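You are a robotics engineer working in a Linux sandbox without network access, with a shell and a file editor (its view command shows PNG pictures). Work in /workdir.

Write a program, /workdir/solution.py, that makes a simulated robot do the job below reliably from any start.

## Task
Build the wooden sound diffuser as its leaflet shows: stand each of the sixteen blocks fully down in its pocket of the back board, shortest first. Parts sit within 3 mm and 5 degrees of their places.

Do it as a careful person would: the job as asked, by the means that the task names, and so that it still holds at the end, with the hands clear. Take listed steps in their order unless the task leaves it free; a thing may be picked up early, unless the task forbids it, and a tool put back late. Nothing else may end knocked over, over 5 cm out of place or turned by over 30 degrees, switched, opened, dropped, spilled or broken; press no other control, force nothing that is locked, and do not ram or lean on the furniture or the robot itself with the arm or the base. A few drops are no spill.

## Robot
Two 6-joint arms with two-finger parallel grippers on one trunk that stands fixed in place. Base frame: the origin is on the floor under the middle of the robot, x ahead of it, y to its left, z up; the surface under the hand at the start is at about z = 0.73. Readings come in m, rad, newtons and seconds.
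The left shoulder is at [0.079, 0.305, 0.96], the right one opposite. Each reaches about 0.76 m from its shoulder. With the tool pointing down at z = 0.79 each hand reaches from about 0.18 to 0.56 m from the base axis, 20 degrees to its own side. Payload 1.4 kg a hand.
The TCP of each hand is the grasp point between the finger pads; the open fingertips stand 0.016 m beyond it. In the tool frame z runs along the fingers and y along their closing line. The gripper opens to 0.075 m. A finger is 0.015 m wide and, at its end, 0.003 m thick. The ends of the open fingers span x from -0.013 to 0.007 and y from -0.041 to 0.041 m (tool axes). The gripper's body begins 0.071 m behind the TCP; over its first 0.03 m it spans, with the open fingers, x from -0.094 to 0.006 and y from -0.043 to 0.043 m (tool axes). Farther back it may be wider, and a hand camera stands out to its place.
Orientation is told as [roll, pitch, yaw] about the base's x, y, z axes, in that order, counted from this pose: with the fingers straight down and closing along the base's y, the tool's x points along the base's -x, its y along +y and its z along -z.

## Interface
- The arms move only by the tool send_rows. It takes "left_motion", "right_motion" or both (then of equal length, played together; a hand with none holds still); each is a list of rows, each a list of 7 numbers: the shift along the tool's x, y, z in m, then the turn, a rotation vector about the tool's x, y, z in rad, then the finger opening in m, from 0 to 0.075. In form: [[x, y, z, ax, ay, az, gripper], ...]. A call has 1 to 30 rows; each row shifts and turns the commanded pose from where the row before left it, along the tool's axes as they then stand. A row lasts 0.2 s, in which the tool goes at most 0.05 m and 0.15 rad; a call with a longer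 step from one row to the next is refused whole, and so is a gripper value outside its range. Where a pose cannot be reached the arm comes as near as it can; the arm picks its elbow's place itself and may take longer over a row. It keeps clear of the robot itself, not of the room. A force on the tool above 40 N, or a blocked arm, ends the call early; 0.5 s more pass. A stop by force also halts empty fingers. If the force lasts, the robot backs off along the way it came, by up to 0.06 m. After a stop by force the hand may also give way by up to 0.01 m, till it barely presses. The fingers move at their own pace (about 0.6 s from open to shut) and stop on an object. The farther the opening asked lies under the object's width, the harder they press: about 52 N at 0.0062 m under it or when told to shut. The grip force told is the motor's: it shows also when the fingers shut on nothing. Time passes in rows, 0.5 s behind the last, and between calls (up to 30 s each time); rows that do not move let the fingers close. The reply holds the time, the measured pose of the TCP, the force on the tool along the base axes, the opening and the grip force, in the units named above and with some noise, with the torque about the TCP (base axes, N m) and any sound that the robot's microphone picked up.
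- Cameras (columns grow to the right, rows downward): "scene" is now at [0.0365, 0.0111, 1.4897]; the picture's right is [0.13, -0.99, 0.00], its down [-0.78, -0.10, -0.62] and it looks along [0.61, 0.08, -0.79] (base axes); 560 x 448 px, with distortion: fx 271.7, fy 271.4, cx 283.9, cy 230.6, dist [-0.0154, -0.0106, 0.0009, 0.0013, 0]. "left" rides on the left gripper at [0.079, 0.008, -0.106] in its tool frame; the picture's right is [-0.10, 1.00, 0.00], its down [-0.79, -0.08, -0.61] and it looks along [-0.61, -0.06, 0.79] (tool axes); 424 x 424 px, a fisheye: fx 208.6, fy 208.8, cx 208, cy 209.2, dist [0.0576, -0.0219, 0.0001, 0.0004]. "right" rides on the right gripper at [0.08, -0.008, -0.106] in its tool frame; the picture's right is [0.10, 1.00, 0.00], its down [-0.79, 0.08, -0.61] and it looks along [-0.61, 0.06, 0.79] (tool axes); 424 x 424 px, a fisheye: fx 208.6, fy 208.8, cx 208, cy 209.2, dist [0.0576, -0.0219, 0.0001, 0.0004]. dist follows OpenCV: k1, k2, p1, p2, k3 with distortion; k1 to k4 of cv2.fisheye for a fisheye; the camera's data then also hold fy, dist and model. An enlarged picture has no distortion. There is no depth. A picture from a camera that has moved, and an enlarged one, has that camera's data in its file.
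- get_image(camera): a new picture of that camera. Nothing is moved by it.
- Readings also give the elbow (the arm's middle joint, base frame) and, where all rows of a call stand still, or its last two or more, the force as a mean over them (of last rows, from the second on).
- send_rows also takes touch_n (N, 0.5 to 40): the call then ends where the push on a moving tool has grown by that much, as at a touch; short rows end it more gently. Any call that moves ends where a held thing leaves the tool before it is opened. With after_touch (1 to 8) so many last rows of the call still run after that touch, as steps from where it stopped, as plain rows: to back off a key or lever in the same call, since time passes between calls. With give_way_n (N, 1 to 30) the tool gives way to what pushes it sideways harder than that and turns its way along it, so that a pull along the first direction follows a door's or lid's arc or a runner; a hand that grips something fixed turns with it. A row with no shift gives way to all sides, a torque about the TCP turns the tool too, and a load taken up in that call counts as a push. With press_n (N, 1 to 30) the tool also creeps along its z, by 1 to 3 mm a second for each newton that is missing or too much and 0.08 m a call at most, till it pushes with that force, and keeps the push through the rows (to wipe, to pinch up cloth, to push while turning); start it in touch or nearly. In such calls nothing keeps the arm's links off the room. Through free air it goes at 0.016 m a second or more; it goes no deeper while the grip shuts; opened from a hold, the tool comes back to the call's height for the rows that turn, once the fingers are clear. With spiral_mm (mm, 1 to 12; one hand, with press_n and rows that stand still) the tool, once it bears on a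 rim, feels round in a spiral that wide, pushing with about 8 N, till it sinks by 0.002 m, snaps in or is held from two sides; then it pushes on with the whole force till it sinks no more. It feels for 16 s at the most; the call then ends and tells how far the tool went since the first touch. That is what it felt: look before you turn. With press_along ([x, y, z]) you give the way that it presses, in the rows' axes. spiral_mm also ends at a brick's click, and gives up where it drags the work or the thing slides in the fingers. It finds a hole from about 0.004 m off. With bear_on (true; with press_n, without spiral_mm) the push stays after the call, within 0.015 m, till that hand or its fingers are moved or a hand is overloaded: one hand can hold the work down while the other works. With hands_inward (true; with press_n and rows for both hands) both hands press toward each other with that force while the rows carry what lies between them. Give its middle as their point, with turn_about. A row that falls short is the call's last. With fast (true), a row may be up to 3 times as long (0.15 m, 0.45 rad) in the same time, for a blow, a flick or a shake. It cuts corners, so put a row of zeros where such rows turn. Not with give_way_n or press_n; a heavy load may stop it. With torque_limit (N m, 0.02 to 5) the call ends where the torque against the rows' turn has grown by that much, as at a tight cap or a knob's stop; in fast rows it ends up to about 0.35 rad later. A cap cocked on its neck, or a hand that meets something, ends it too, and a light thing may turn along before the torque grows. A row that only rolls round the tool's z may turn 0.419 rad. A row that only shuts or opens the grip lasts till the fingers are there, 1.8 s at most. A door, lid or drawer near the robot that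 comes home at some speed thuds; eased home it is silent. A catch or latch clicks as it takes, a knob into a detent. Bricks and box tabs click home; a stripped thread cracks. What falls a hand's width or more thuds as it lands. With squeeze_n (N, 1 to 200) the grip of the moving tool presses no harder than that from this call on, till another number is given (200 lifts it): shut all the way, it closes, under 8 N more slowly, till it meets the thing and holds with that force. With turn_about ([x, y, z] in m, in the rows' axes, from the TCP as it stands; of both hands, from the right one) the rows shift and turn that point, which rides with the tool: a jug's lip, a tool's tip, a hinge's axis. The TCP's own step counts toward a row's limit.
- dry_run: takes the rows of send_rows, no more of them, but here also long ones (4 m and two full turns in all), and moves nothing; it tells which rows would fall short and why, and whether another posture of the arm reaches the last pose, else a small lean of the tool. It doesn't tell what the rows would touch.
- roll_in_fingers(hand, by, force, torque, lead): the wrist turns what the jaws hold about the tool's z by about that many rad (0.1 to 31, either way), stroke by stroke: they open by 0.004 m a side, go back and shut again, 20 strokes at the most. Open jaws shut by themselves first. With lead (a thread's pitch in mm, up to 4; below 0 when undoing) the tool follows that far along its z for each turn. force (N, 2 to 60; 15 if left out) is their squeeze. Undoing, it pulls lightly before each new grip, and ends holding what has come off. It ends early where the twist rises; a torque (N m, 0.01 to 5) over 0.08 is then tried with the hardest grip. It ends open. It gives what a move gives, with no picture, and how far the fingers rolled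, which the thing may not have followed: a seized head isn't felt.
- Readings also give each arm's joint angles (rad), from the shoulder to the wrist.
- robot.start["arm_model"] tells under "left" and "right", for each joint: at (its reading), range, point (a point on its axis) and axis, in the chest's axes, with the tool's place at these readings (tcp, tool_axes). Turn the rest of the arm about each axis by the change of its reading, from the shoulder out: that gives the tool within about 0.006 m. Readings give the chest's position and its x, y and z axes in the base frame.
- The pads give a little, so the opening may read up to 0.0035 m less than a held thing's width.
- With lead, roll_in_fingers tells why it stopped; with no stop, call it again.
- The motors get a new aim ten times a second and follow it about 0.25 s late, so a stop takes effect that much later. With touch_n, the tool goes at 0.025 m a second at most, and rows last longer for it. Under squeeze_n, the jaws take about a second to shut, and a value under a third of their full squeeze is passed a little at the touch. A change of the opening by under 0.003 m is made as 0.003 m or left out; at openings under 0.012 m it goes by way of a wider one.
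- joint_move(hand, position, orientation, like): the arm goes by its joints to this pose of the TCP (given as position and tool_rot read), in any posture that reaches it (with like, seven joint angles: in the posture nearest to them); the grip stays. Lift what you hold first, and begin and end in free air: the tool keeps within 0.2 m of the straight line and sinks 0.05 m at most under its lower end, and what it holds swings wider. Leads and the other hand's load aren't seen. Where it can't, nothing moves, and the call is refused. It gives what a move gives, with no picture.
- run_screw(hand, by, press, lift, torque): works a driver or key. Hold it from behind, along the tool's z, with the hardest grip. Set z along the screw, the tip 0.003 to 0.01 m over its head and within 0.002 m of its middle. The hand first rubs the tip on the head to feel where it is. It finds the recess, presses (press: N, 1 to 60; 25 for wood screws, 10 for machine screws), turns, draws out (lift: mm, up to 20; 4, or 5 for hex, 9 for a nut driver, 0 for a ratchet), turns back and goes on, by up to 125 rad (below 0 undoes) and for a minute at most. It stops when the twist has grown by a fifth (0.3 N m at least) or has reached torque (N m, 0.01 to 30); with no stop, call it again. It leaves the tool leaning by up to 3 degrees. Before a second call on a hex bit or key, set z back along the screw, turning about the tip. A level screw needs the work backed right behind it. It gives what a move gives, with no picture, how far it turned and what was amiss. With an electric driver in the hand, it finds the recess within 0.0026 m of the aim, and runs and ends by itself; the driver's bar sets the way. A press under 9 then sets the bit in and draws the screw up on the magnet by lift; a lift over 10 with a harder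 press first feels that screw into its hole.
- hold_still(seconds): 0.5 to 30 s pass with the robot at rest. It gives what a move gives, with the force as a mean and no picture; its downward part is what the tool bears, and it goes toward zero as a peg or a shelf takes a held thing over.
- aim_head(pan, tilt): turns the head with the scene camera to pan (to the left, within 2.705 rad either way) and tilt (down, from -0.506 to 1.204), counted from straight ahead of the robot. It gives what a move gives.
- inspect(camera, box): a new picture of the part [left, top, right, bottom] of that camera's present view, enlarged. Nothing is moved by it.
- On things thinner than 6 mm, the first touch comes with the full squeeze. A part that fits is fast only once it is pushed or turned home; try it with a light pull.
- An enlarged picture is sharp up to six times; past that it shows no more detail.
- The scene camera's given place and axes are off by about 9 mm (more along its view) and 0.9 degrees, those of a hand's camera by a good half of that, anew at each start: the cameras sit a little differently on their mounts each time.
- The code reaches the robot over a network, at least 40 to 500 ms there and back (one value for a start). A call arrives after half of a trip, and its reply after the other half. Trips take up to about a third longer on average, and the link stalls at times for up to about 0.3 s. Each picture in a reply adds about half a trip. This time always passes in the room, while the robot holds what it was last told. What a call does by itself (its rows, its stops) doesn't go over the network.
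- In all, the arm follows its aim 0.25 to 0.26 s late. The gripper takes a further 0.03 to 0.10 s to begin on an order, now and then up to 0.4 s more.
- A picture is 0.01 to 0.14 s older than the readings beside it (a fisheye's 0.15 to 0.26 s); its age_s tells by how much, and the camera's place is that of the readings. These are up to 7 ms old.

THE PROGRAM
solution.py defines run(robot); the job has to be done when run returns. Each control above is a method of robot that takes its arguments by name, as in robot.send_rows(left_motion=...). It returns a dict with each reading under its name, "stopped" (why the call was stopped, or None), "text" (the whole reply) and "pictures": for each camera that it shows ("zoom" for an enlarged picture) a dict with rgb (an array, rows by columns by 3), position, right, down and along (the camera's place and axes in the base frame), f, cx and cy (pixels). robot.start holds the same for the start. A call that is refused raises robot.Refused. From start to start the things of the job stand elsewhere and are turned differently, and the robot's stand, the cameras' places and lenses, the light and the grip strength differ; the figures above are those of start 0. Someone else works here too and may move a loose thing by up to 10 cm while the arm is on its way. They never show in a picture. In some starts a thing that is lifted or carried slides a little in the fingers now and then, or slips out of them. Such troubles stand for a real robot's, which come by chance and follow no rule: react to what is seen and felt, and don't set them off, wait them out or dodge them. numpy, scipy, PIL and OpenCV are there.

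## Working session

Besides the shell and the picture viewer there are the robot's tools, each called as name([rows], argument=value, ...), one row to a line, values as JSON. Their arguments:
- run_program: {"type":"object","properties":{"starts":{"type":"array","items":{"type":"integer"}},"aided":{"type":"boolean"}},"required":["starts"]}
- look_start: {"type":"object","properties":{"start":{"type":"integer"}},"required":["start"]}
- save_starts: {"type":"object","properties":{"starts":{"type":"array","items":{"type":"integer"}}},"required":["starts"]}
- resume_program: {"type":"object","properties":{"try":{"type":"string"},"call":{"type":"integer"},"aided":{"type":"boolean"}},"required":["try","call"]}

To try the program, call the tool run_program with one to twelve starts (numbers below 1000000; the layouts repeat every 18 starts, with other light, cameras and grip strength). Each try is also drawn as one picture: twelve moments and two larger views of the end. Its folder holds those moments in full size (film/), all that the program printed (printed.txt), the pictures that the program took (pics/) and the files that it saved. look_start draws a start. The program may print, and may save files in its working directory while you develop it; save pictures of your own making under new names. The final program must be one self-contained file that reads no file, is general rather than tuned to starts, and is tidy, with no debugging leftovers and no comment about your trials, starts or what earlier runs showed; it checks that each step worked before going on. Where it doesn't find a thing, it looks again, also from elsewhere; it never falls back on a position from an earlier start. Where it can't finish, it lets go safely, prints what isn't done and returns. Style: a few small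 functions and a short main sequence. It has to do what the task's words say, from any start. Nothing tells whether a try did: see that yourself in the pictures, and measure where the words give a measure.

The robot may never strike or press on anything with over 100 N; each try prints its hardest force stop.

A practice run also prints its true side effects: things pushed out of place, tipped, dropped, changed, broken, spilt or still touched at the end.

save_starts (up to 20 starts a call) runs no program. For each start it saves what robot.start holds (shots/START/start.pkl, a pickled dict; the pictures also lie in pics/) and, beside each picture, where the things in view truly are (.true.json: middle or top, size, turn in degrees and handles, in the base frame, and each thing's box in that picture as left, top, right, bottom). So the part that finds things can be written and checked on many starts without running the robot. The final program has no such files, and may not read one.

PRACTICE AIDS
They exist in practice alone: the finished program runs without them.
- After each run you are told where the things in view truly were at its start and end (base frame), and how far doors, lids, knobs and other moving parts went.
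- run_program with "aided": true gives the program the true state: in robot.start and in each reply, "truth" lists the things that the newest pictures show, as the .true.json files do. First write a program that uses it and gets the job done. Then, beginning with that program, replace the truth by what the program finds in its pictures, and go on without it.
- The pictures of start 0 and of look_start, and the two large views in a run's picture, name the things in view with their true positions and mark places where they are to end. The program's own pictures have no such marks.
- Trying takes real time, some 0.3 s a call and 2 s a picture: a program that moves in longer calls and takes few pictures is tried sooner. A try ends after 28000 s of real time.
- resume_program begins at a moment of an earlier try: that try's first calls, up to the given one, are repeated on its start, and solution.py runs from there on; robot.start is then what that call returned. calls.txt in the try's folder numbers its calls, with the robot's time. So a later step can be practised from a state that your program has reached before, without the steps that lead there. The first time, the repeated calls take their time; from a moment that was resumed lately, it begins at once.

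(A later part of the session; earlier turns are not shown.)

```bash
cd /workdir && cp solution.py dev/final_054.py && rm -rf dev/src_054 && cp -r src dev/src_054; sed -n 1,420p solution.py
```

```text
"""Builds the skyline diffuser: sixteen blocks, shortest first, into the pockets that the leaflet shows."""
import contextlib
import copy
import functools
import itertools
from collections import namedtuple

import cv2
import numpy as np
from numpy.linalg import inv, norm
from scipy.optimize import linear_sum_assignment
from scipy.spatial.transform import Rotation

NAMES = ("pale", "orange", "teal", "dark")
HEIGHTS = (0.03, 0.05, 0.07, 0.09)
WIDTH, PITCH, POCKET, BOARD_HALF, POCKET_DEPTH = 0.04, 0.045, 0.041, 0.104, 0.0125
TABLE, RIM, CHAMFER = 0.73, 0.758, 0.0015


class Mishap(Exception):
    """A step has not worked; the table has to be looked at anew."""


# ---------------------------------------------------------------- geometry

def frame(shift=(0, 0, 0), turn=(0, 0, 0)):
    """Poses (4 x 4, broadcast) from shifts and rotation vectors."""
    shift, turn = np.broadcast_arrays(np.array(shift, float), np.array(turn, float))
    pose = np.tile(np.eye(4), shift.shape[:-1] + (1, 1))
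    pose[..., :3, :3] = Rotation.from_rotvec(turn.reshape(-1, 3).copy()).as_matrix().reshape(shift.shape + (3,))
    pose[..., :3, 3] = shift
    return pose


def twist(pose):
    return np.r_[pose[:3, 3], Rotation.from_matrix(pose[:3, :3]).as_rotvec()]


def apply(pose, points):
    """Every pose applied to every point."""
    moved = points.reshape(-1, 3) @ np.swapaxes(pose[..., :3, :3], -1, -2) + pose[..., None, :3, 3]
    return moved.reshape(pose.shape[:-2] + points.shape)


def grid(*axes):
    return np.stack(np.meshgrid(*axes, indexing="ij"), -1).reshape(-1, len(axes))


def yawed(angles):
    return frame(turn=np.multiply.outer(angles, (0, 0, 1)))


def square(centre, half):
    corners = np.array([(-1, -1, 0), (1, -1, 0), (1, 1, 0), (-1, 1, 0)]) * half + centre
    return np.stack([corners, np.roll(corners, -1, 0)], 1)


def pieces(edges, count):
    """Cuts each edge into short pieces."""
    t = ((np.arange(count)[:, None] + (0.15, 0.85)) / count)[..., None]
    return (edges[:, None, None, 0] * (1 - t) + edges[:, None, None, 1] * t).reshape(-1, 2, 3)


def raised(poses, rise):
    return frame(np.multiply.outer(rise, (0, 0, 1))) @ poses


Box = namedtuple("Box", "pose half")
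CORNERS = grid((-1, 1), (-1, 1), (-1, 1))
CUBE_EDGES = np.array([(a, b) for a, b in itertools.combinations(CORNERS, 2) if (a != b).sum() == 1])
DOWN = frame(turn=(0, np.pi, 0))
POCKETS = grid(np.linspace(1.5, -1.5, 4) * PITCH, np.linspace(1.5, -1.5, 4) * PITCH, [0])
RIM_EDGES = np.concatenate([pieces(square(centre, POCKET / 2), 3) for centre in POCKETS]
                           + [pieces(square(0, BOARD_HALF), 12)])
RIM_SIGNS = np.r_[np.ones(192), np.zeros(48)]
PLATE_EDGE, PLATE_TOP, PLATE_UNDERSIDE = 0.162, 0.86, 0.79
ROBOT_PLATE = Box(frame((PLATE_EDGE - 0.195, 0, PLATE_TOP - 0.035)), np.array((0.2, 0.4, 0.037)))
CELL, MAP_CORNER, MAP_SHAPE = 0.002, np.array((0.1, -0.6)), (400, 520)


def grown(boxes, margin):
    return [Box(box.pose, box.half + margin) for box in boxes]


def inside(points, box):
    return (abs(apply(inv(box.pose), points)) < box.half).all(-1)


def disc(radius):
    return cv2.getStructuringElement(cv2.MORPH_ELLIPSE, (2 * int(radius) + 1,) * 2)


def cell_of(points):
    """The cells of a height map that lie under these points."""
    cells = np.clip(np.rint((points[..., :2] - MAP_CORNER) / CELL).astype(np.int32), 0, np.int32(MAP_SHAPE) - 1)
    return cells[..., 0], cells[..., 1]


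def rule_out(cells, pose, radius):
    cv2.circle(cells, tuple(map(int, cell_of(pose[:3, 3])[::-1])), int(radius / CELL), 0, -1)


def stamp(heights, boxes):
    """Raises a height map to the tops of these boxes."""
    for box in boxes:
        for axis in np.nonzero(abs(box.pose[2, :3]) > 0.05)[0]:
            spans = [np.linspace(-half, half, int(1600 * half) + 2) for half in box.half]
            spans[axis] = [np.sign(box.pose[2, axis]) * box.half[axis]]
            points = apply(box.pose, grid(*spans))
            np.maximum.at(heights, cell_of(points), points[:, 2])
    return heights


def shortfall(points, heights):
    """How far each set of points would have to rise to lie above a height map."""
    return (heights[cell_of(points)] - points[..., 2]).max(-1)


# ---------------------------------------------------------------- pictures

class View:
    """An enlarged picture with its camera's pose. The gains take the camera's cast out of its colours."""

    def __init__(self, picture, gains=1):
        rgb = cv2.GaussianBlur(picture["rgb"].astype(np.float32), (0, 0), 0.7)
        root = np.sqrt(rgb + 10)
        self.rgb, self.tone = rgb * np.float32(gains), 3 * root - 2 * root.mean(2, keepdims=True)
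        self.focal, self.centre = picture["f"], np.array((picture["cx"], picture["cy"]))
        axes = Rotation.from_matrix(np.column_stack([picture[key] for key in ("right", "down", "along")]))
        self.pose = frame(picture["position"], axes.as_rotvec())

    def pixels(self, points):
        seen = apply(inv(self.pose), points)
        return self.centre + self.focal * seen[..., :2] / np.maximum(seen[..., 2:], 0.01)

    def sample(self, image, pixels):
        spots = pixels.reshape(-1, 2).astype(np.float32)
        padded = np.resize(spots, (len(spots) // 512 + 1, 512, 2))
        values = cv2.remap(image, padded, None, cv2.INTER_LINEAR, borderMode=cv2.BORDER_CONSTANT)
        return values.reshape(-1, *image.shape[2:])[:len(spots)].reshape(pixels.shape[:-1] + image.shape[2:])

    def colours(self, points):
        return self.sample(self.rgb, self.pixels(points))

    def blank(self, image, boxes):
        """Clears the image where these boxes show."""
        for box in boxes:
            corners = apply(box.pose, CORNERS * (box.half + 0.002))
            if apply(inv(self.pose), corners)[:, 2].min() > 0.01:
                cv2.fillConvexPoly(image, cv2.convexHull(self.pixels(corners).clip(-9999, 9999).astype(np.int32)), 0)
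        return image

    def shows(self, points, boxes=()):
        """Which points lie in the picture and behind none of the boxes."""
        pixels = self.pixels(points)
        shown = ((pixels > 3) & (pixels < np.array(self.rgb.shape[1::-1]) - 4)).all(-1)
        for box in boxes:
            back = inv(box.pose)
            eye = apply(back, self.pose[:3, 3])
            ray = apply(back, points) - eye + 1e-9
            one, other = (-box.half - eye) / ray, (box.half - eye) / ray
            enters, leaves = np.minimum(one, other).max(-1), np.maximum(one, other).min(-1)
            shown &= (enters > leaves) | (enters > 1) | (leaves < 0)
        return shown

    def scale(self, point):
        """Pixels to a metre at that point."""
        return self.focal / norm(point - self.pose[:3, 3])

    def change(self, before):
        """How much each part of a fixed camera's picture has changed, from 0 to 1."""
        change = self.tone - before.tone
        change -= cv2.GaussianBlur(change, (0, 0), 0.035 * self.focal)
        change = norm(change, axis=2) / 3
        return np.clip(change - np.median(change), 0, 1)

    def scan(self, edges, poses, blur, weights=1.0, boxes=()):
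        """How well the picture's edges run along the model's, for each of many poses."""
        gx, gy = (cv2.Sobel(self.tone, -1, *order, scale=0.125) for order in ((1, 0), (0, 1)))
        field = np.dstack([(gx * gx - gy * gy).sum(2), (2 * gx * gy).sum(2)])
        field /= (gx * gx + gy * gy).sum(2, keepdims=True) + 0.15
        field = cv2.GaussianBlur(self.blank(field, boxes), (0, 0), blur * self.scale(poses[:, :3, 3].mean(0)))
        scores = []
        for part in np.array_split(poses, len(poses) * len(edges) // 200000 + 1):
            ends = self.pixels(apply(part, edges))
            along = (ends[:, :, 1] - ends[:, :, 0]) @ (1, 1j) + 1e-6
            scores.append(-(self.sample(field, ends.mean(2)) @ (1, 1j) * along.conj() / along).real)
        return (np.concatenate(scores) * weights).mean(1)

    def measure(self, edges, signs, reach):
        """The normal of each piece of edge, the nearest edge in the picture and its strength."""
        ends = self.pixels(edges)
        along = ends[:, 1] - ends[:, 0]
        normal = along[:, ::-1] * (-1, 1) / (norm(along, axis=1, keepdims=True) + 1e-9)
        steps = np.arange(-int(reach) - 3, int(reach) + 4)
        line = ends[:, None, 0] + np.linspace(0, 1, 7)[:, None] * along[:, None]
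        profile = self.sample(self.tone, line[:, :, None] + steps[:, None] * normal[:, None, None]).mean(1)
        slope = profile[:, 2:] - profile[:, :-2]
        strength = norm(slope, axis=2) * np.where(slope.sum(2) * signs[:, None] >= 0, 1, 0.1)
        before, middle, after, steps = strength[:, :-2], strength[:, 1:-1], strength[:, 2:], steps[2:-2]
        merit = ((middle >= before) & (middle > after)) * np.minimum(middle, 1.5 + 0.2 * middle)
        best = np.arange(len(edges)), (merit * np.exp(-1.4 * (steps / reach) ** 2)).argmax(1)
        bend = np.minimum(before + after - 2 * middle, -1e-6)
        offset = steps[best[1]] + np.clip(0.5 * (before - after) / bend, -0.5, 0.5)[best]
        return normal, ends.mean(1) + offset[:, None] * normal, merit[best]

    def fit(self, edges, pose, slack, reach, signs=0):
        """Draws the model's edges onto the picture's. Gives its pose and which of the pieces agree."""
        if not len(edges):
            return pose, np.zeros(0, bool)
        guess, middles, prior = pose, edges.mean(1), np.diag(1 / np.square(slack))
        for span in np.geomspace(max(reach * self.scale(apply(pose, middles.mean(0))), 2), 2, 5):
            normal, target, strength = self.measure(apply(pose, edges), signs + np.zeros(len(edges)), span)
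            for _ in range(3):
                to_camera = inv(self.pose) @ pose
                seen = apply(to_camera, middles)
                miss = ((target - self.pixels(apply(pose, middles))) * normal).sum(1)
                rate = np.c_[normal, -(normal * seen[:, :2]).sum(1) / seen[:, 2]] * self.focal / seen[:, 2:]
                rate = rate @ to_camera[:3, :3]
                rate = np.c_[rate, np.cross(middles, rate)]
                weight = np.minimum(strength, 1) ** 2 / ((span / 4) ** 2 + miss ** 2 / 2)
                step = np.linalg.solve(rate.T * weight @ rate + prior,
                                       rate.T @ (weight * miss) + prior @ twist(inv(pose) @ guess))
                pose = pose @ frame(step[:3], step[3:])
        return pose, (abs(miss) < 0.8 + 0.0003 * self.focal / seen[:, 2]) & (strength > 0.35)

    def locate(self, edges, poses, slack, reach, signs=0, boxes=()):
        """The pose in which a model fits best, from a coarse set of poses, and its share of agreeing edges."""
        fits = []
        for pose in poses[np.argsort(-self.scan(edges, poses, reach / 3))[:6]]:
            shown = self.shows(apply(pose, edges), boxes).all(1)
            pose, agree = self.fit(edges[shown], pose, slack, reach, (signs + np.zeros(len(edges)))[shown])
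            fits.append((pose, agree.sum() / max(len(agree), len(edges) / 2)))
        return max(fits, key=lambda fit: fit[1])

    def register(self, edges, signs, centre, spread):
        """Corrects the camera's pose by edges whose place is known, if the picture bears them out."""
        if len(edges) < 12:
            return False
        shifts = np.linspace(-spread, spread, 2 * int(spread / 0.003) + 1)
        poses = frame(centre + grid(shifts, shifts, (-spread / 2, 0, spread / 2)))
        pose, score = self.locate(edges - centre, poses, np.repeat((0.004, 0.012), 3), min(spread, 0.006), signs)
        if score > 0.4:
            self.pose = frame(centre) @ inv(pose) @ self.pose
        return score > 0.4


class Camera:
    """A camera whose pose is known as its eye."""

    def __init__(self, robot, name):
        self.robot, self.name, self.lens, self.gains = robot, name, robot.start["pictures"][name], 1

    def picture(self, target, size):
        """An enlarged picture, so many pixels to each side of a point."""
        x, y, z = apply(inv(self.eye), np.array(target))
        spread = 1 / z if self.name == "scene" else np.arctan2(np.hypot(x, y), z) / np.hypot(x, y)
        middle = (self.lens["cx"], self.lens["cy"]) + self.lens["f"] * spread * np.array((x, y))
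        full = np.array(self.lens["rgb"].shape[1::-1])
        half = size * full / full[0]
        middle = np.clip(middle, half, full - half)
        reply = self.robot.inspect(camera=self.name, box=[int(edge) for edge in np.r_[middle - half, middle + half]])
        view = View(reply["pictures"]["zoom"], self.gains)
        view.pose = self.eye
        return view

    def boxes(self):
        return []

    def close_up(self, target):
        return self.picture(target, np.clip(0.11 * self.lens["f"] / norm(target - self.eye[:3, 3]), 48, 150))


class Head(Camera):
    def __init__(self, robot):
        super().__init__(robot, "scene")
        self.eye = None

    def aim(self, pan, tilt):
        self.robot.aim_head(pan=pan, tilt=tilt)
        self.eye = View(self.robot.get_image(camera="scene")["pictures"]["scene"]).pose


def placings(xs, ys, z, yaws):
    return (frame(grid(xs, ys, [z]))[:, None] @ yawed(yaws)).reshape(-1, 4, 4)


# ---------------------------------------------------------------- board and leaflet in pictures

WOOD = np.array((140, 115, 76))
SHEET = frame(turn=(0, -np.pi / 3, 0))
SHEET_HALF = np.array((0.15, 0.212, 0.002))
MAP_MIDDLE, MAP_PITCH = np.array((0.066, -0.126, 0)), 0.0206
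INKS = np.array([(0, 0.1, 0.55), (0.5, 0.25, 0.1), (-0.6, -0.15, 0), (0.1, -0.2, -0.65)])


def tints(rgb):
    """How red, how yellow and how light each colour is."""
    r, g, b = np.moveaxis(np.log(rgb + 8), -1, 0)
    return r - g, g - b, (r + g + b) / 3


def balance(view, board):
    """The gains that give the board's border its usual colour."""
    border = apply(board, pieces(square(0, 0.096), 12).mean(1))
    return WOOD / np.median(view.colours(border[view.shows(border)]), axis=0)


def find_board(view, near, spread, yaws):
    """The board's pose in the picture, or None."""
    xs, ys = (np.arange(-spread, spread, 0.009) + middle for middle in near)
    slack = (0.01, 0.01, 0.02, 0.03, 0.03, 0.1)
    pose, score = view.locate(RIM_EDGES, placings(xs, ys, RIM, yaws), slack, 0.01, RIM_SIGNS)
    return pose if score > 0.7 else None


def find_plate(view):
    """The pose in which the picture shows the robot's base frame, from the edge of its dark plate."""
    edge = pieces(np.array([[(PLATE_EDGE, side, PLATE_TOP) for side in (-0.22, 0.22)]]), 44)
    poses = frame(np.outer(np.arange(-0.036, 0.036, 0.001), (1, 0, 0)))
    light = tints(view.colours(apply(poses, edge.mean(1))))[2].mean(1)
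    rise = light[4:] - light[:-4]
    return view.fit(edge, poses[4 + (rise > 0.4 * rise.max()).argmax()], (0.01, *[1e-5] * 4, 0.03), 0.007)[0]


def find_leaflet(view, board):
    """The leaflet that leans behind the board, as a thin box, or None."""
    rim = square((1, 0, 0), 1) * SHEET_HALF
    cells = [square(MAP_MIDDLE + centre * MAP_PITCH / PITCH, MAP_PITCH / 2) for centre in POCKETS]
    edges = apply(SHEET, np.concatenate([pieces(rim, 16), *cells]))
    poses = placings(board[0, 3] + np.arange(0.12, 0.36, 0.008), board[1, 3] + np.arange(-0.2, 0.2, 0.008),
                     TABLE, np.arange(-0.3, 0.3, 0.04))
    pose, score = view.locate(edges, poses, (0.01, 0.01, 0.005, 1e-5, 0.01, 0.15), 0.008)
    return Box(pose @ SHEET @ frame((SHEET_HALF[0], 0, 0)), SHEET_HALF) if score > 0.5 else None


def read_map(view, leaflet, boxes):
    """The kind of block for each pocket, as the leaflet's view from above shows it, or None."""
    spots = POCKETS[:, None] * MAP_PITCH / PITCH + grid(*[np.linspace(-0.006, 0.006, 4)] * 2, [0])
    spots = apply(leaflet.pose, spots + MAP_MIDDLE - (SHEET_HALF[0], 0, 0))
    shown = view.shows(spots, grown(boxes, 0.002))
    seen = shown.any(1)
    if seen.sum() < 15:
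        return None
    cells = (np.array(tints(view.colours(spots))) * shown).sum(2).T / np.maximum(shown.sum(1), 1)[:, None]
    cost = norm((cells - cells[seen].mean(0))[:, None] - INKS, axis=2) * seen[:, None]
    kinds = linear_sum_assignment(cost.repeat(4, axis=1))[1] // 4
    return list(kinds) if (cost[range(16), kinds] <= cost.min(1)).all() else None


# ---------------------------------------------------------------- blocks in pictures

Block = namedtuple("Block", "pose half kind")
Sighting = namedtuple("Sighting", "block score shown edges")
DOUBTFUL, LIKELY, SURE = 0.42, 0.67, 0.8  # scores of a sighting
BLOCK_PIECES, BLOCK_SIDES = pieces(CUBE_EDGES, 4), np.repeat(CUBE_EDGES.mean(1), 4, axis=0)
BLOCK_SKIN = np.concatenate([np.roll(grid((-1, 1), (-0.6, 0, 0.6), (-0.6, 0, 0.6)), i, 1) for i in range(3)])
BLOCK_SHELL = np.array([point for point in grid(*[np.linspace(-1, 1, 7)] * 3) if abs(point).max() == 1])
UPRIGHT = yawed(np.radians(np.arange(0, 90, 10)))
LYING = yawed(np.radians(np.arange(0, 180, 10))) @ frame(turn=(np.pi / 2, 0, 0))
TUMBLED = np.concatenate([yawed(yaw) @ frame(turn=(tilt, 0, 0)) @ yawed(np.arange(7) * np.pi / 14)
                          for tilt in np.linspace(0, np.pi / 2, 8)
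                          for yaw in np.linspace(0, 2 * np.pi, int(28 * np.sin(tilt)) + 1, endpoint=False)])


def make_block(kind, pose):
    return Block(pose, np.array((WIDTH, WIDTH, HEIGHTS[kind])) / 2, kind)


def on_table(block):
    """The block laid flat on the table, on the face that is lowest now."""
    up = block.pose[:3, :3] @ np.eye(3)[abs(block.pose[2, :3]).argmax()]
    pose = frame(turn=Rotation.align_vectors([(0, 0, np.sign(up[2]))], [up])[0].as_rotvec()) @ block.pose
    pose[:3, 3] = *block.pose[:2, 3], TABLE + abs(pose[2, :3]) @ block.half
    return block._replace(pose=pose)


def apart(block, other):
    """How far the corners of a block are from those of another."""
    return norm(apply(other.pose - block.pose, CORNERS * block.half), axis=1).max()


def is_flat(block, within=0.001):
    return apart(block, on_table(block)) < within


def is_upright(block):
    return abs(block.pose[2, 2]) > 0.999


def coloured(rgb, kind):
    red, yellow, light = tints(rgb)
    return [(abs(red - 0.14) < 0.2) & (abs(yellow - 0.34) < 0.3) & (light > 3.4),
            (red > 0.3) & (yellow > 0.25) & (yellow + 0.7 * light > 3.3),
            red < -0.1,
            (red > 0.55 * yellow) & (yellow < 0.65) & (light < 4.7)][kind]


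def outline(view, block, boxes):
    """The pieces of a block's chamfered edges that should be in view."""
    beyond = (BLOCK_SIDES * apply(inv(block.pose), view.pose[:3, 3]) - block.half) * abs(BLOCK_SIDES)
    faces = beyond > 0
    insets = np.where(faces.sum(1, keepdims=True) == 2, 0.5, faces == (beyond.sum(1, keepdims=True) > -CHAMFER))
    edges = (BLOCK_PIECES * block.half - CHAMFER * (insets * BLOCK_SIDES)[:, None])[faces.any(1)]
    return edges[view.shows(apply(block.pose, edges), boxes).all(1)]


def refit(view, block, boxes, slack=None):
    """The block as the picture shows it, how well it agrees and how much of it is in view. A flat one stays flat."""
    flat, up = is_flat(block), abs(block.pose[2, :3]) > 0.9
    if slack is None:
        slack = np.r_[0.005 * ~up, 0.15 * up] + 1e-5 if flat else np.repeat((0.005, 0.1), 3)
    for span in (0.005, 0.002):
        pose, agree = view.fit(outline(view, block, boxes), block.pose, slack, span)
        block = block._replace(pose=pose)
    top = apply(pose, BLOCK_SKIN[np.trunc(BLOCK_SKIN) @ pose[2, :3] > 0.57] * block.half)
    shown = view.shows(top, boxes)
    colour = coloured(view.colours(top[shown]), block.kind).sum() / max(shown.sum(), 1)
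    edges = agree.sum() / (len(agree) + 3)
    score = edges * np.clip(colour / 0.75, 0.65, 1)  # glare can wash the colour out
```

run_program(starts=[696,697,698,699,700,701,702,703,704,705,706,707])

```text
start 696: the program ran to its end; ended at 894 s after 568 calls; force stops 0; side effects: none; picture: runs/054_start696/film.png
truly, at the start (base frame, m): pale diffuser block middle [0.382, -0.229, 0.745], turned 117.0 degrees; pale diffuser block middle [0.371, 0.2, 0.745], turned -88.0 degrees; pale diffuser block middle [0.243, 0.207, 0.745], turned 42.0 degrees; pale diffuser block middle [0.535, -0.146, 0.745], turned 142.0 degrees; orange diffuser block middle [0.498, 0.121, 0.755], turned -72.0 degrees; orange diffuser block middle [0.249, -0.312, 0.755], turned 46.0 degrees; orange diffuser block middle [0.522, -0.32, 0.755], turned 95.0 degrees; orange diffuser block middle [0.536, 0.02, 0.755], turned 65.0 degrees; teal diffuser block middle [0.518, 0.206, 0.765], turned 30.0 degrees; teal diffuser block middle [0.256, -0.215, 0.765], turned 102.0 degrees; teal diffuser block middle [0.399, -0.33, 0.765], turned -108.0 degrees; teal diffuser block middle [0.387, 0.139, 0.765], turned 92.0 degrees; dark diffuser block middle [0.494, -0.252, 0.775], turned -173.0 degrees; dark diffuser block middle [0.324, 0.123, 0.775], turned -103.0 degrees; dark diffuser block middle [0.228, 0.13, 0.775], turned -91.0 degrees; dark diffuser block middle [0.544, -0.052, 0.775], turned -82.0 degrees
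truly, at the end (base frame, m): pale diffuser block middle [0.348, -0.024, 0.76], turned 0.0 degrees; pale diffuser block middle [0.302, -0.069, 0.76], turned 90.0 degrees; pale diffuser block middle [0.392, 0.02, 0.76], turned 0.0 degrees; pale diffuser block middle [0.437, -0.114, 0.76], turned 180.0 degrees; orange diffuser block middle [0.437, -0.024, 0.77], turned 1.0 degrees; orange diffuser block middle [0.347, -0.069, 0.77], turned -180.0 degrees; orange diffuser block middle [0.392, -0.114, 0.77], turned 180.0 degrees; orange diffuser block middle [0.303, 0.021, 0.77], turned 90.0 degrees; teal diffuser block middle [0.303, -0.114, 0.78], turned -89.0 degrees; teal diffuser block middle [0.437, -0.069, 0.78], turned 90.0 degrees; teal diffuser block middle [0.392, -0.024, 0.78], turned -180.0 degrees; teal diffuser block middle [0.347, 0.02, 0.78], turned 180.0 degrees; dark diffuser block middle [0.392, -0.069, 0.79], turned -180.0 degrees; dark diffuser block middle [0.437, 0.02, 0.79], turned -90.0 degrees; dark diffuser block middle [0.302, -0.024, 0.79], turned 180.0 degrees; dark diffuser block middle [0.347, -0.114, 0.79], turned -90.0 degrees
All sixteen blocks are in their pockets.

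start 697: the program ran to its end; ended at 1213 s after 683 calls; force stops 0; side effects: none; picture: runs/054_start697/film.png
truly, at the start (base frame, m): pale diffuser block middle [0.306, -0.293, 0.745], turned 172.0 degrees; pale diffuser block middle [0.424, 0.131, 0.745], turned -91.0 degrees; pale diffuser block middle [0.361, 0.184, 0.745], turned 167.0 degrees; pale diffuser block middle [0.591, 0.17, 0.745], turned -163.0 degrees; orange diffuser block middle [0.522, 0.156, 0.755], turned -29.0 degrees; orange diffuser block middle [0.61, -0.336, 0.755], turned -90.0 degrees; orange diffuser block middle [0.505, -0.304, 0.755], turned -14.0 degrees; orange diffuser block middle [0.592, -0.007, 0.755], turned -90.0 degrees; teal diffuser block middle [0.432, 0.199, 0.765], turned 21.0 degrees; teal diffuser block middle [0.585, -0.075, 0.765], turned 164.0 degrees; teal diffuser block middle [0.562, -0.161, 0.765], turned -102.0 degrees; teal diffuser block middle [0.586, 0.083, 0.765], turned -66.0 degrees; dark diffuser block middle [0.377, -0.207, 0.775], turned 116.0 degrees; dark diffuser block middle [0.287, 0.118, 0.775], turned 155.0 degrees; dark diffuser block middle [0.356, 0.113, 0.775], turned -86.0 degrees; dark diffuser block middle [0.491, -0.209, 0.775], turned -91.0 degrees
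truly, at the end (base frame, m): pale diffuser block middle [0.488, -0.115, 0.76], turned 90.0 degrees; pale diffuser block middle [0.443, 0.02, 0.76], turned -90.0 degrees; pale diffuser block middle [0.353, -0.069, 0.76], turned -180.0 degrees; pale diffuser block middle [0.398, -0.025, 0.76], turned -89.0 degrees; orange diffuser block middle [0.353, 0.02, 0.77], turned 0.0 degrees; orange diffuser block middle [0.398, -0.07, 0.77], turned 1.0 degrees; orange diffuser block middle [0.443, -0.114, 0.77], turned -90.0 degrees; orange diffuser block middle [0.488, -0.025, 0.77], turned -90.0 degrees; teal diffuser block middle [0.398, 0.02, 0.78], turned 0.0 degrees; teal diffuser block middle [0.488, -0.069, 0.78], turned -180.0 degrees; teal diffuser block middle [0.442, -0.025, 0.78], turned -90.0 degrees; teal diffuser block middle [0.353, -0.115, 0.78], turned -90.0 degrees; dark diffuser block middle [0.443, -0.069, 0.79], turned 90.0 degrees; dark diffuser block middle [0.353, -0.025, 0.79], turned 89.0 degrees; dark diffuser block middle [0.488, 0.02, 0.79], turned -90.0 degrees; dark diffuser block middle [0.398, -0.115, 0.79], turned -90.0 degrees
All sixteen blocks are in their pockets.

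start 698: the program ran to its end; ended at 1122 s after 591 calls; force stops 0; side effects: none; picture: runs/054_start698/film.png
truly, at the start (base frame, m): pale diffuser block middle [0.384, -0.2, 0.745], turned -86.0 degrees; pale diffuser block middle [0.268, 0.197, 0.745], turned 70.0 degrees; pale diffuser block middle [0.311, 0.112, 0.745], turned -109.0 degrees; pale diffuser block middle [0.456, -0.201, 0.745], turned 118.0 degrees; orange diffuser block middle [0.51, 0.18, 0.755], turned -62.0 degrees; orange diffuser block middle [0.432, -0.314, 0.755], turned 0.0 degrees; orange diffuser block middle [0.305, -0.362, 0.755], turned 46.0 degrees; orange diffuser block middle [0.491, 0.114, 0.755], turned -176.0 degrees; teal diffuser block middle [0.617, 0.213, 0.765], turned 8.0 degrees; teal diffuser block middle [0.574, -0.295, 0.765], turned 113.0 degrees; teal diffuser block middle [0.306, -0.224, 0.765], turned -162.0 degrees; teal diffuser block middle [0.583, -0.016, 0.765], turned 77.0 degrees; dark diffuser block middle [0.5, -0.286, 0.775], turned -4.0 degrees; dark diffuser block middle [0.425, 0.201, 0.775], turned -146.0 degrees; dark diffuser block middle [0.407, 0.116, 0.775], turned 169.0 degrees; dark diffuser block middle [0.557, -0.222, 0.775], turned 61.0 degrees
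truly, at the end (base frame, m): pale diffuser block middle [0.398, -0.024, 0.76], turned 0.0 degrees; pale diffuser block middle [0.442, 0.02, 0.76], turned 90.0 degrees; pale diffuser block middle [0.353, -0.069, 0.76], turned 90.0 degrees; pale diffuser block middle [0.488, -0.115, 0.76], turned 90.0 degrees; orange diffuser block middle [0.487, -0.025, 0.77], turned -90.0 degrees; orange diffuser block middle [0.398, -0.069, 0.77], turned 90.0 degrees; orange diffuser block middle [0.443, -0.114, 0.77], turned 90.0 degrees; orange diffuser block middle [0.353, 0.02, 0.77], turned 180.0 degrees; teal diffuser block middle [0.353, -0.114, 0.78], turned -90.0 degrees; teal diffuser block middle [0.487, -0.069, 0.78], turned -180.0 degrees; teal diffuser block middle [0.443, -0.025, 0.78], turned -180.0 degrees; teal diffuser block middle [0.398, 0.02, 0.78], turned 90.0 degrees; dark diffuser block middle [0.398, -0.114, 0.79], turned 0.0 degrees; dark diffuser block middle [0.353, -0.025, 0.79], turned 180.0 degrees; dark diffuser block middle [0.487, 0.02, 0.79], turned 179.0 degrees; dark diffuser block middle [0.442, -0.07, 0.79], turned 90.0 degrees
Trying anew: the block is no longer where it was.
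All sixteen blocks are in their pockets.

start 699: the program ran to its end; ended at 1523 s after 753 calls; force stops 0; side effects: none; picture: runs/054_start699/film.png
truly, at the start (base frame, m): pale diffuser block middle [0.352, -0.144, 0.745], turned -82.0 degrees; pale diffuser block middle [0.359, 0.25, 0.745], turned -34.0 degrees; pale diffuser block middle [0.284, 0.226, 0.745], turned 117.0 degrees; pale diffuser block middle [0.233, -0.171, 0.745], turned 3.0 degrees; orange diffuser block middle [0.49, 0.244, 0.755], turned 33.0 degrees; orange diffuser block middle [0.386, -0.233, 0.755], turned 136.0 degrees; orange diffuser block middle [0.189, -0.258, 0.755], turned -10.0 degrees; orange diffuser block middle [0.473, 0.004, 0.755], turned 140.0 degrees; teal diffuser block middle [0.412, 0.169, 0.765], turned -30.0 degrees; teal diffuser block middle [0.491, -0.108, 0.765], turned 155.0 degrees; teal diffuser block middle [0.29, -0.227, 0.765], turned 87.0 degrees; teal diffuser block middle [0.491, 0.125, 0.765], turned 155.0 degrees; dark diffuser block middle [0.479, -0.189, 0.775], turned 49.0 degrees; dark diffuser block middle [0.333, 0.156, 0.775], turned 133.0 degrees; dark diffuser block middle [0.197, 0.182, 0.775], turned -25.0 degrees; dark diffuser block middle [0.482, -0.277, 0.775], turned 142.0 degrees
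truly, at the end (base frame, m): pale diffuser block middle [0.253, -0.02, 0.76], turned -90.0 degrees; pale diffuser block middle [0.388, -0.064, 0.76], turned -90.0 degrees; pale diffuser block middle [0.342, 0.07, 0.76], turned 90.0 degrees; pale diffuser block middle [0.298, 0.026, 0.76], turned 0.0 degrees; orange diffuser block middle [0.342, -0.064, 0.77], turned 90.0 degrees; orange diffuser block middle [0.253, 0.07, 0.77], turned -90.0 degrees; orange diffuser block middle [0.298, -0.019, 0.77], turned 90.0 degrees; orange diffuser block middle [0.387, 0.025, 0.77], turned 179.0 degrees; teal diffuser block middle [0.253, -0.064, 0.78], turned -90.0 degrees; teal diffuser block middle [0.387, -0.02, 0.78], turned 180.0 degrees; teal diffuser block middle [0.343, 0.026, 0.78], turned 180.0 degrees; teal diffuser block middle [0.298, 0.07, 0.78], turned 179.0 degrees; dark diffuser block middle [0.298, -0.064, 0.79], turned -91.0 degrees; dark diffuser block middle [0.388, 0.07, 0.79], turned 180.0 degrees; dark diffuser block middle [0.253, 0.025, 0.79], turned -1.0 degrees; dark diffuser block middle [0.342, -0.02, 0.79], turned -90.0 degrees
Trying anew: stopped in row 15 (right hand): the held thing left the tool; the commanded pose is now the measured one.
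Trying anew: stopped in row 15 (right hand): the held thing left the tool; the commanded pose is now the measured one.
Trying anew: the arm does not get where it was sent.
All sixteen blocks are in their pockets.

start 700: the program ran to its end; ended at 1185 s after 662 calls; force stops 0; side effects: none; picture: runs/054_start700/film.png
truly, at the start (base frame, m): pale diffuser block middle [0.455, -0.311, 0.745], turned -179.0 degrees; pale diffuser block middle [0.557, 0.12, 0.745], turned 87.0 degrees; pale diffuser block middle [0.507, 0.204, 0.745], turned -145.0 degrees; pale diffuser block middle [0.638, -0.133, 0.745], turned -63.0 degrees; orange diffuser block middle [0.347, 0.121, 0.755], turned 176.0 degrees; orange diffuser block middle [0.56, -0.252, 0.755], turned -89.0 degrees; orange diffuser block middle [0.376, -0.224, 0.755], turned -119.0 degrees; orange diffuser block middle [0.622, -0.034, 0.755], turned -113.0 degrees; teal diffuser block middle [0.623, 0.123, 0.765], turned 19.0 degrees; teal diffuser block middle [0.496, -0.214, 0.765], turned -12.0 degrees; teal diffuser block middle [0.38, -0.312, 0.765], turned -127.0 degrees; teal diffuser block middle [0.413, 0.204, 0.765], turned 159.0 degrees; dark diffuser block middle [0.578, -0.316, 0.775], turned -37.0 degrees; dark diffuser block middle [0.486, 0.129, 0.775], turned 145.0 degrees; dark diffuser block middle [0.41, 0.127, 0.775], turned -72.0 degrees; dark diffuser block middle [0.705, -0.325, 0.775], turned -23.0 degrees
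truly, at the end (base frame, m): pale diffuser block middle [0.537, -0.114, 0.76], turned 180.0 degrees; pale diffuser block middle [0.492, 0.02, 0.76], turned 90.0 degrees; pale diffuser block middle [0.403, -0.069, 0.76], turned 180.0 degrees; pale diffuser block middle [0.448, -0.024, 0.76], turned 0.0 degrees; orange diffuser block middle [0.403, 0.021, 0.77], turned 179.0 degrees; orange diffuser block middle [0.448, -0.069, 0.77], turned -91.0 degrees; orange diffuser block middle [0.493, -0.114, 0.77], turned 180.0 degrees; orange diffuser block middle [0.538, -0.025, 0.77], turned -90.0 degrees; teal diffuser block middle [0.404, -0.114, 0.78], turned -90.0 degrees; teal diffuser block middle [0.538, -0.069, 0.78], turned 0.0 degrees; teal diffuser block middle [0.493, -0.024, 0.78], turned -90.0 degrees; teal diffuser block middle [0.448, 0.02, 0.78], turned 89.0 degrees; dark diffuser block middle [0.448, -0.114, 0.79], turned 0.0 degrees; dark diffuser block middle [0.403, -0.024, 0.79], turned 90.0 degrees; dark diffuser block middle [0.493, -0.069, 0.79], turned -90.0 degrees; dark diffuser block middle [0.538, 0.021, 0.79], turned 90.0 degrees
All sixteen blocks are in their pockets.

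start 701: the program ran to its end; ended at 1128 s after 641 calls; force stops 0; side effects: none; picture: runs/054_start701/film.png
truly, at the start (base frame, m): pale diffuser block middle [0.409, -0.206, 0.745], turned -84.0 degrees; pale diffuser block middle [0.329, 0.153, 0.745], turned -179.0 degrees; pale diffuser block middle [0.199, 0.214, 0.745], turned 0.0 degrees; pale diffuser block middle [0.49, -0.33, 0.745], turned 74.0 degrees; orange diffuser block middle [0.483, 0.036, 0.755], turned -155.0 degrees; orange diffuser block middle [0.255, -0.321, 0.755], turned 63.0 degrees; orange diffuser block middle [0.491, -0.26, 0.755], turned -137.0 degrees; orange diffuser block middle [0.493, 0.143, 0.755], turned 96.0 degrees; teal diffuser block middle [0.397, 0.13, 0.765], turned -98.0 degrees; teal diffuser block middle [0.356, -0.294, 0.765], turned 34.0 degrees; teal diffuser block middle [0.26, -0.235, 0.765], turned -5.0 degrees; teal diffuser block middle [0.456, 0.204, 0.765], turned -7.0 degrees; dark diffuser block middle [0.338, -0.216, 0.775], turned -96.0 degrees; dark diffuser block middle [0.483, -0.092, 0.775], turned 120.0 degrees; dark diffuser block middle [0.259, 0.134, 0.775], turned 170.0 degrees; dark diffuser block middle [0.483, -0.163, 0.775], turned -65.0 degrees
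truly, at the end (base frame, m): pale diffuser block middle [0.253, -0.069, 0.76], turned 0.0 degrees; pale diffuser block middle [0.343, 0.02, 0.76], turned 90.0 degrees; pale diffuser block middle [0.297, -0.025, 0.76], turned 0.0 degrees; pale diffuser block middle [0.387, -0.114, 0.76], turned 0.0 degrees; orange diffuser block middle [0.387, -0.025, 0.77], turned 180.0 degrees; orange diffuser block middle [0.253, 0.021, 0.77], turned 90.0 degrees; orange diffuser block middle [0.342, -0.114, 0.77], turned -90.0 degrees; orange diffuser block middle [0.298, -0.069, 0.77], turned 89.0 degrees; teal diffuser block middle [0.298, 0.02, 0.78], turned -90.0 degrees; teal diffuser block middle [0.343, -0.024, 0.78], turned 90.0 degrees; teal diffuser block middle [0.388, -0.069, 0.78], turned 90.0 degrees; teal diffuser block middle [0.253, -0.114, 0.78], turned -90.0 degrees; dark diffuser block middle [0.343, -0.069, 0.79], turned -90.0 degrees; dark diffuser block middle [0.298, -0.114, 0.79], turned 179.0 degrees; dark diffuser block middle [0.253, -0.025, 0.79], turned 90.0 degrees; dark diffuser block middle [0.387, 0.021, 0.79], turned 0.0 degrees
Trying anew: stopped in row 7 (right hand): the held thing left the tool; the commanded pose is now the measured one.
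All sixteen blocks are in their pockets.

start 702: the program ran to its end; ended at 1368 s after 761 calls; force stops 0; side effects: none; picture: runs/054_start702/film.png
truly, at the start (base frame, m): pale diffuser block middle [0.551, -0.213, 0.745], turned 97.0 degrees; pale diffuser block middle [0.586, -0.146, 0.745], turned -133.0 degrees; pale diffuser block middle [0.306, 0.13, 0.745], turned -100.0 degrees; pale diffuser block middle [0.592, -0.324, 0.745], turned 144.0 degrees; orange diffuser block middle [0.592, 0.196, 0.755], turned 45.0 degrees; orange diffuser block middle [0.454, -0.336, 0.755], turned 69.0 degrees; orange diffuser block middle [0.293, -0.2, 0.755], turned 63.0 degrees; orange diffuser block middle [0.327, 0.224, 0.755], turned -81.0 degrees; teal diffuser block middle [0.488, 0.133, 0.765], turned -56.0 degrees; teal diffuser block middle [0.46, -0.266, 0.765], turned -25.0 degrees; teal diffuser block middle [0.319, -0.296, 0.765], turned 146.0 degrees; teal diffuser block middle [0.494, 0.214, 0.765], turned 100.0 degrees; dark diffuser block middle [0.376, -0.213, 0.775], turned -95.0 degrees; dark diffuser block middle [0.562, 0.122, 0.775], turned -144.0 degrees; dark diffuser block middle [0.378, 0.118, 0.775], turned 22.0 degrees; dark diffuser block middle [0.574, 0.005, 0.775], turned -111.0 degrees
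truly, at the end (base frame, m): pale diffuser block middle [0.353, -0.069, 0.76], turned -180.0 degrees; pale diffuser block middle [0.398, -0.025, 0.76], turned -180.0 degrees; pale diffuser block middle [0.442, 0.02, 0.76], turned -90.0 degrees; pale diffuser block middle [0.488, -0.115, 0.76], turned -180.0 degrees; orange diffuser block middle [0.398, -0.069, 0.77], turned -90.0 degrees; orange diffuser block middle [0.443, -0.114, 0.77], turned 0.0 degrees; orange diffuser block middle [0.488, -0.025, 0.77], turned 1.0 degrees; orange diffuser block middle [0.353, 0.02, 0.77], turned -90.0 degrees; teal diffuser block middle [0.398, 0.02, 0.78], turned -89.0 degrees; teal diffuser block middle [0.443, -0.025, 0.78], turned 1.0 degrees; teal diffuser block middle [0.487, -0.069, 0.78], turned -180.0 degrees; teal diffuser block middle [0.353, -0.115, 0.78], turned -90.0 degrees; dark diffuser block middle [0.398, -0.114, 0.79], turned -90.0 degrees; dark diffuser block middle [0.487, 0.02, 0.79], turned -90.0 degrees; dark diffuser block middle [0.353, -0.025, 0.79], turned 0.0 degrees; dark diffuser block middle [0.443, -0.07, 0.79], turned 180.0 degrees
Trying anew: stopped in row 7 (right hand): the held thing left the tool; the commanded pose is now the measured one.
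Trying anew: stopped in row 6 (left hand): the held thing left the tool; the commanded pose is now the measured one.
Trying anew: the block does not go into its pocket.
All sixteen blocks are in their pockets.

start 703: the program ran to its end; ended at 1139 s after 586 calls; force stops 0; side effects: none; picture: runs/054_start703/film.png
truly, at the start (base frame, m): pale diffuser block middle [0.568, -0.334, 0.745], turned 166.0 degrees; pale diffuser block middle [0.431, 0.109, 0.745], turned -92.0 degrees; pale diffuser block middle [0.412, 0.19, 0.745], turned 89.0 degrees; pale diffuser block middle [0.594, -0.21, 0.745], turned -98.0 degrees; orange diffuser block middle [0.592, 0.147, 0.755], turned -146.0 degrees; orange diffuser block middle [0.304, -0.29, 0.755], turned -137.0 degrees; orange diffuser block middle [0.519, -0.205, 0.755], turned 3.0 degrees; orange diffuser block middle [0.588, 0.033, 0.755], turned -59.0 degrees; teal diffuser block middle [0.456, -0.235, 0.765], turned -161.0 degrees; teal diffuser block middle [0.379, -0.21, 0.765], turned 20.0 degrees; teal diffuser block middle [0.293, -0.212, 0.765], turned -73.0 degrees; teal diffuser block middle [0.302, 0.122, 0.765], turned 1.0 degrees; dark diffuser block middle [0.422, -0.32, 0.775], turned 14.0 degrees; dark diffuser block middle [0.362, 0.126, 0.775], turned 78.0 degrees; dark diffuser block middle [0.493, 0.133, 0.775], turned 8.0 degrees; dark diffuser block middle [0.567, -0.086, 0.775], turned -100.0 degrees
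truly, at the end (base frame, m): pale diffuser block middle [0.398, -0.025, 0.76], turned -180.0 degrees; pale diffuser block middle [0.443, 0.02, 0.76], turned -90.0 degrees; pale diffuser block middle [0.353, -0.07, 0.76], turned -90.0 degrees; pale diffuser block middle [0.488, -0.114, 0.76], turned -90.0 degrees; orange diffuser block middle [0.353, 0.02, 0.77], turned 90.0 degrees; orange diffuser block middle [0.442, -0.114, 0.77], turned -90.0 degrees; orange diffuser block middle [0.398, -0.069, 0.77], turned 90.0 degrees; orange diffuser block middle [0.488, -0.025, 0.77], turned -90.0 degrees; teal diffuser block middle [0.443, -0.025, 0.78], turned -180.0 degrees; teal diffuser block middle [0.487, -0.07, 0.78], turned 0.0 degrees; teal diffuser block middle [0.398, 0.02, 0.78], turned 0.0 degrees; teal diffuser block middle [0.353, -0.115, 0.78], turned 0.0 degrees; dark diffuser block middle [0.443, -0.07, 0.79], turned 0.0 degrees; dark diffuser block middle [0.353, -0.025, 0.79], turned 0.0 degrees; dark diffuser block middle [0.488, 0.02, 0.79], turned 0.0 degrees; dark diffuser block middle [0.398, -0.114, 0.79], turned 0.0 degrees
All sixteen blocks are in their pockets.

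start 704: the program ran to its end; ended at 944 s after 614 calls; force stops 0; side effects: none; picture: runs/054_start704/film.png
truly, at the start (base frame, m): pale diffuser block middle [0.576, -0.211, 0.745], turned 51.0 degrees; pale diffuser block middle [0.398, 0.113, 0.745], turned 101.0 degrees; pale diffuser block middle [0.587, 0.103, 0.745], turned -160.0 degrees; pale diffuser block middle [0.59, -0.318, 0.745], turned -164.0 degrees; orange diffuser block middle [0.476, 0.185, 0.755], turned -71.0 degrees; orange diffuser block middle [0.462, -0.213, 0.755], turned 164.0 degrees; orange diffuser block middle [0.326, -0.32, 0.755], turned 143.0 degrees; orange diffuser block middle [0.374, 0.205, 0.755], turned 32.0 degrees; teal diffuser block middle [0.581, 0.0, 0.765], turned 51.0 degrees; teal diffuser block middle [0.378, -0.228, 0.765], turned 175.0 degrees; teal diffuser block middle [0.298, -0.247, 0.765], turned -53.0 degrees; teal diffuser block middle [0.503, 0.112, 0.765], turned 3.0 degrees; dark diffuser block middle [0.429, -0.311, 0.775], turned -15.0 degrees; dark diffuser block middle [0.275, 0.12, 0.775], turned -173.0 degrees; dark diffuser block middle [0.266, 0.194, 0.775], turned 179.0 degrees; dark diffuser block middle [0.585, -0.085, 0.775], turned -91.0 degrees
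truly, at the end (base frame, m): pale diffuser block middle [0.487, -0.114, 0.76], turned 0.0 degrees; pale diffuser block middle [0.398, -0.025, 0.76], turned 90.0 degrees; pale diffuser block middle [0.353, -0.07, 0.76], turned 90.0 degrees; pale diffuser block middle [0.443, 0.02, 0.76], turned -90.0 degrees; orange diffuser block middle [0.487, -0.025, 0.77], turned 0.0 degrees; orange diffuser block middle [0.398, -0.069, 0.77], turned -90.0 degrees; orange diffuser block middle [0.443, -0.114, 0.77], turned -180.0 degrees; orange diffuser block middle [0.353, 0.02, 0.77], turned 0.0 degrees; teal diffuser block middle [0.443, -0.025, 0.78], turned -1.0 degrees; teal diffuser block middle [0.488, -0.069, 0.78], turned -90.0 degrees; teal diffuser block middle [0.353, -0.114, 0.78], turned -90.0 degrees; teal diffuser block middle [0.398, 0.02, 0.78], turned 0.0 degrees; dark diffuser block middle [0.443, -0.069, 0.79], turned 0.0 degrees; dark diffuser block middle [0.354, -0.025, 0.79], turned 180.0 degrees; dark diffuser block middle [0.488, 0.02, 0.79], turned -90.0 degrees; dark diffuser block middle [0.398, -0.114, 0.79], turned -90.0 degrees
All sixteen blocks are in their pockets.

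start 705: the program ran to its end; ended at 1833 s after 1242 calls; force stops 0; side effects: none; picture: runs/054_start705/film.png
truly, at the start (base frame, m): pale diffuser block middle [0.314, -0.106, 0.745], turned -77.0 degrees; pale diffuser block middle [0.477, 0.15, 0.745], turned -114.0 degrees; pale diffuser block middle [0.387, 0.221, 0.745], turned -116.0 degrees; pale diffuser block middle [0.48, -0.207, 0.745], turned 136.0 degrees; orange diffuser block middle [0.541, 0.267, 0.755], turned 25.0 degrees; orange diffuser block middle [0.622, -0.17, 0.755], turned -32.0 degrees; orange diffuser block middle [0.619, -0.28, 0.755], turned -120.0 degrees; orange diffuser block middle [0.627, 0.041, 0.755], turned -95.0 degrees; teal diffuser block middle [0.544, 0.2, 0.765], turned -96.0 degrees; teal diffuser block middle [0.367, 0.143, 0.765], turned -180.0 degrees; teal diffuser block middle [0.345, -0.219, 0.765], turned -73.0 degrees; teal diffuser block middle [0.632, 0.101, 0.765], turned -1.0 degrees; dark diffuser block middle [0.553, -0.166, 0.775], turned -19.0 degrees; dark diffuser block middle [0.477, 0.222, 0.775], turned -90.0 degrees; dark diffuser block middle [0.615, 0.224, 0.775], turned 66.0 degrees; dark diffuser block middle [0.634, -0.034, 0.775], turned -83.0 degrees
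truly, at the end (base frame, m): pale diffuser block middle [0.403, -0.019, 0.76], turned -90.0 degrees; pale diffuser block middle [0.493, 0.07, 0.76], turned 179.0 degrees; pale diffuser block middle [0.448, 0.025, 0.76], turned -91.0 degrees; pale diffuser block middle [0.537, -0.064, 0.76], turned 90.0 degrees; orange diffuser block middle [0.403, 0.07, 0.77], turned -90.0 degrees; orange diffuser block middle [0.614, -0.173, 0.755], turned -36.0 degrees; orange diffuser block middle [0.493, -0.065, 0.77], turned -90.0 degrees; orange diffuser block middle [0.447, -0.019, 0.77], turned 0.0 degrees; teal diffuser block middle [0.394, 0.226, 0.765], turned -90.0 degrees; teal diffuser block middle [0.367, 0.143, 0.765], turned -180.0 degrees; teal diffuser block middle [0.345, -0.219, 0.765], turned -73.0 degrees; teal diffuser block middle [0.555, 0.265, 0.765], turned -1.0 degrees; dark diffuser block middle [0.553, -0.166, 0.775], turned -19.0 degrees; dark diffuser block middle [0.477, 0.222, 0.775], turned -90.0 degrees; dark diffuser block middle [0.615, 0.224, 0.775], turned 66.0 degrees; dark diffuser block middle [0.634, -0.034, 0.775], turned -83.0 degrees
Trying anew: stopped in row 7 (left hand): the held thing left the tool; the commanded pose is now the measured one.
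Trying anew: stopped in row 6 (left hand): the held thing left the tool; the commanded pose is now the measured one.
Trying anew: stopped in row 7 (right hand): the held thing left the tool; the commanded pose is now the measured one.
Not done: pockets still empty: orange 1, teal 4, dark 4

start 706: the program ran to its end; ended at 1113 s after 614 calls; force stops 0; side effects: none; picture: runs/054_start706/film.png
truly, at the start (base frame, m): pale diffuser block middle [0.344, -0.193, 0.745], turned -12.0 degrees; pale diffuser block middle [0.474, 0.177, 0.745], turned 137.0 degrees; pale diffuser block middle [0.315, 0.114, 0.745], turned -38.0 degrees; pale diffuser block middle [0.476, -0.212, 0.745], turned -31.0 degrees; orange diffuser block middle [0.383, 0.12, 0.755], turned -91.0 degrees; orange diffuser block middle [0.182, -0.228, 0.755], turned -156.0 degrees; orange diffuser block middle [0.185, -0.373, 0.755], turned 0.0 degrees; orange diffuser block middle [0.488, 0.011, 0.755], turned -90.0 degrees; teal diffuser block middle [0.477, -0.085, 0.765], turned 156.0 degrees; teal diffuser block middle [0.504, -0.301, 0.765], turned 82.0 degrees; teal diffuser block middle [0.253, -0.206, 0.765], turned -138.0 degrees; teal diffuser block middle [0.477, 0.094, 0.765], turned 132.0 degrees; dark diffuser block middle [0.248, -0.331, 0.775], turned 111.0 degrees; dark diffuser block middle [0.387, 0.185, 0.775], turned -88.0 degrees; dark diffuser block middle [0.234, 0.143, 0.775], turned -19.0 degrees; dark diffuser block middle [0.411, -0.264, 0.775], turned -179.0 degrees
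truly, at the end (base frame, m): pale diffuser block middle [0.253, -0.069, 0.76], turned 1.0 degrees; pale diffuser block middle [0.298, -0.024, 0.76], turned 90.0 degrees; pale diffuser block middle [0.343, 0.02, 0.76], turned -90.0 degrees; pale diffuser block middle [0.388, -0.114, 0.76], turned -90.0 degrees; orange diffuser block middle [0.388, -0.025, 0.77], turned -90.0 degrees; orange diffuser block middle [0.298, -0.07, 0.77], turned -90.0 degrees; orange diffuser block middle [0.253, 0.02, 0.77], turned 90.0 degrees; orange diffuser block middle [0.342, -0.114, 0.77], turned 0.0 degrees; teal diffuser block middle [0.298, 0.02, 0.78], turned -180.0 degrees; teal diffuser block middle [0.387, -0.069, 0.78], turned 90.0 degrees; teal diffuser block middle [0.343, -0.025, 0.78], turned 90.0 degrees; teal diffuser block middle [0.253, -0.115, 0.78], turned 90.0 degrees; dark diffuser block middle [0.343, -0.069, 0.79], turned 90.0 degrees; dark diffuser block middle [0.388, 0.02, 0.79], turned -90.0 degrees; dark diffuser block middle [0.253, -0.025, 0.79], turned -90.0 degrees; dark diffuser block middle [0.298, -0.114, 0.79], turned 179.0 degrees
All sixteen blocks are in their pockets.

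start 707: the program ran to its end; ended at 1164 s after 716 calls; force stops 0; side effects: none; picture: runs/054_start707/film.png
truly, at the start (base frame, m): pale diffuser block middle [0.508, -0.295, 0.745], turned -60.0 degrees; pale diffuser block middle [0.574, 0.223, 0.745], turned 75.0 degrees; pale diffuser block middle [0.358, 0.205, 0.745], turned -104.0 degrees; pale diffuser block middle [0.597, -0.168, 0.745], turned -97.0 degrees; orange diffuser block middle [0.566, 0.002, 0.755], turned 174.0 degrees; orange diffuser block middle [0.292, -0.37, 0.755], turned -105.0 degrees; orange diffuser block middle [0.3, -0.217, 0.755], turned -162.0 degrees; orange diffuser block middle [0.589, -0.238, 0.755], turned -112.0 degrees; teal diffuser block middle [0.487, 0.113, 0.765], turned -81.0 degrees; teal diffuser block middle [0.404, -0.32, 0.765], turned -71.0 degrees; teal diffuser block middle [0.292, -0.299, 0.765], turned 32.0 degrees; teal diffuser block middle [0.588, 0.097, 0.765], turned 132.0 degrees; dark diffuser block middle [0.432, -0.233, 0.775], turned -106.0 degrees; dark diffuser block middle [0.452, 0.209, 0.775], turned -87.0 degrees; dark diffuser block middle [0.286, 0.117, 0.775], turned 84.0 degrees; dark diffuser block middle [0.589, -0.081, 0.775], turned -122.0 degrees
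truly, at the end (base frame, m): pale diffuser block middle [0.353, -0.069, 0.76], turned 0.0 degrees; pale diffuser block middle [0.442, 0.02, 0.76], turned 90.0 degrees; pale diffuser block middle [0.398, -0.024, 0.76], turned -90.0 degrees; pale diffuser block middle [0.487, -0.114, 0.76], turned -90.0 degrees; orange diffuser block middle [0.488, -0.025, 0.77], turned 180.0 degrees; orange diffuser block middle [0.398, -0.069, 0.77], turned 1.0 degrees; orange diffuser block middle [0.443, -0.114, 0.77], turned -90.0 degrees; orange diffuser block middle [0.353, 0.02, 0.77], turned 0.0 degrees; teal diffuser block middle [0.398, 0.02, 0.78], turned -90.0 degrees; teal diffuser block middle [0.488, -0.07, 0.78], turned 90.0 degrees; teal diffuser block middle [0.443, -0.025, 0.78], turned -180.0 degrees; teal diffuser block middle [0.353, -0.114, 0.78], turned 90.0 degrees; dark diffuser block middle [0.443, -0.069, 0.79], turned -90.0 degrees; dark diffuser block middle [0.354, -0.025, 0.79], turned -180.0 degrees; dark diffuser block middle [0.398, -0.114, 0.79], turned 0.0 degrees; dark diffuser block middle [0.488, 0.02, 0.79], turned 0.0 degrees
Trying anew: the block is no longer where it was.
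All sixteen blocks are in their pockets.
```

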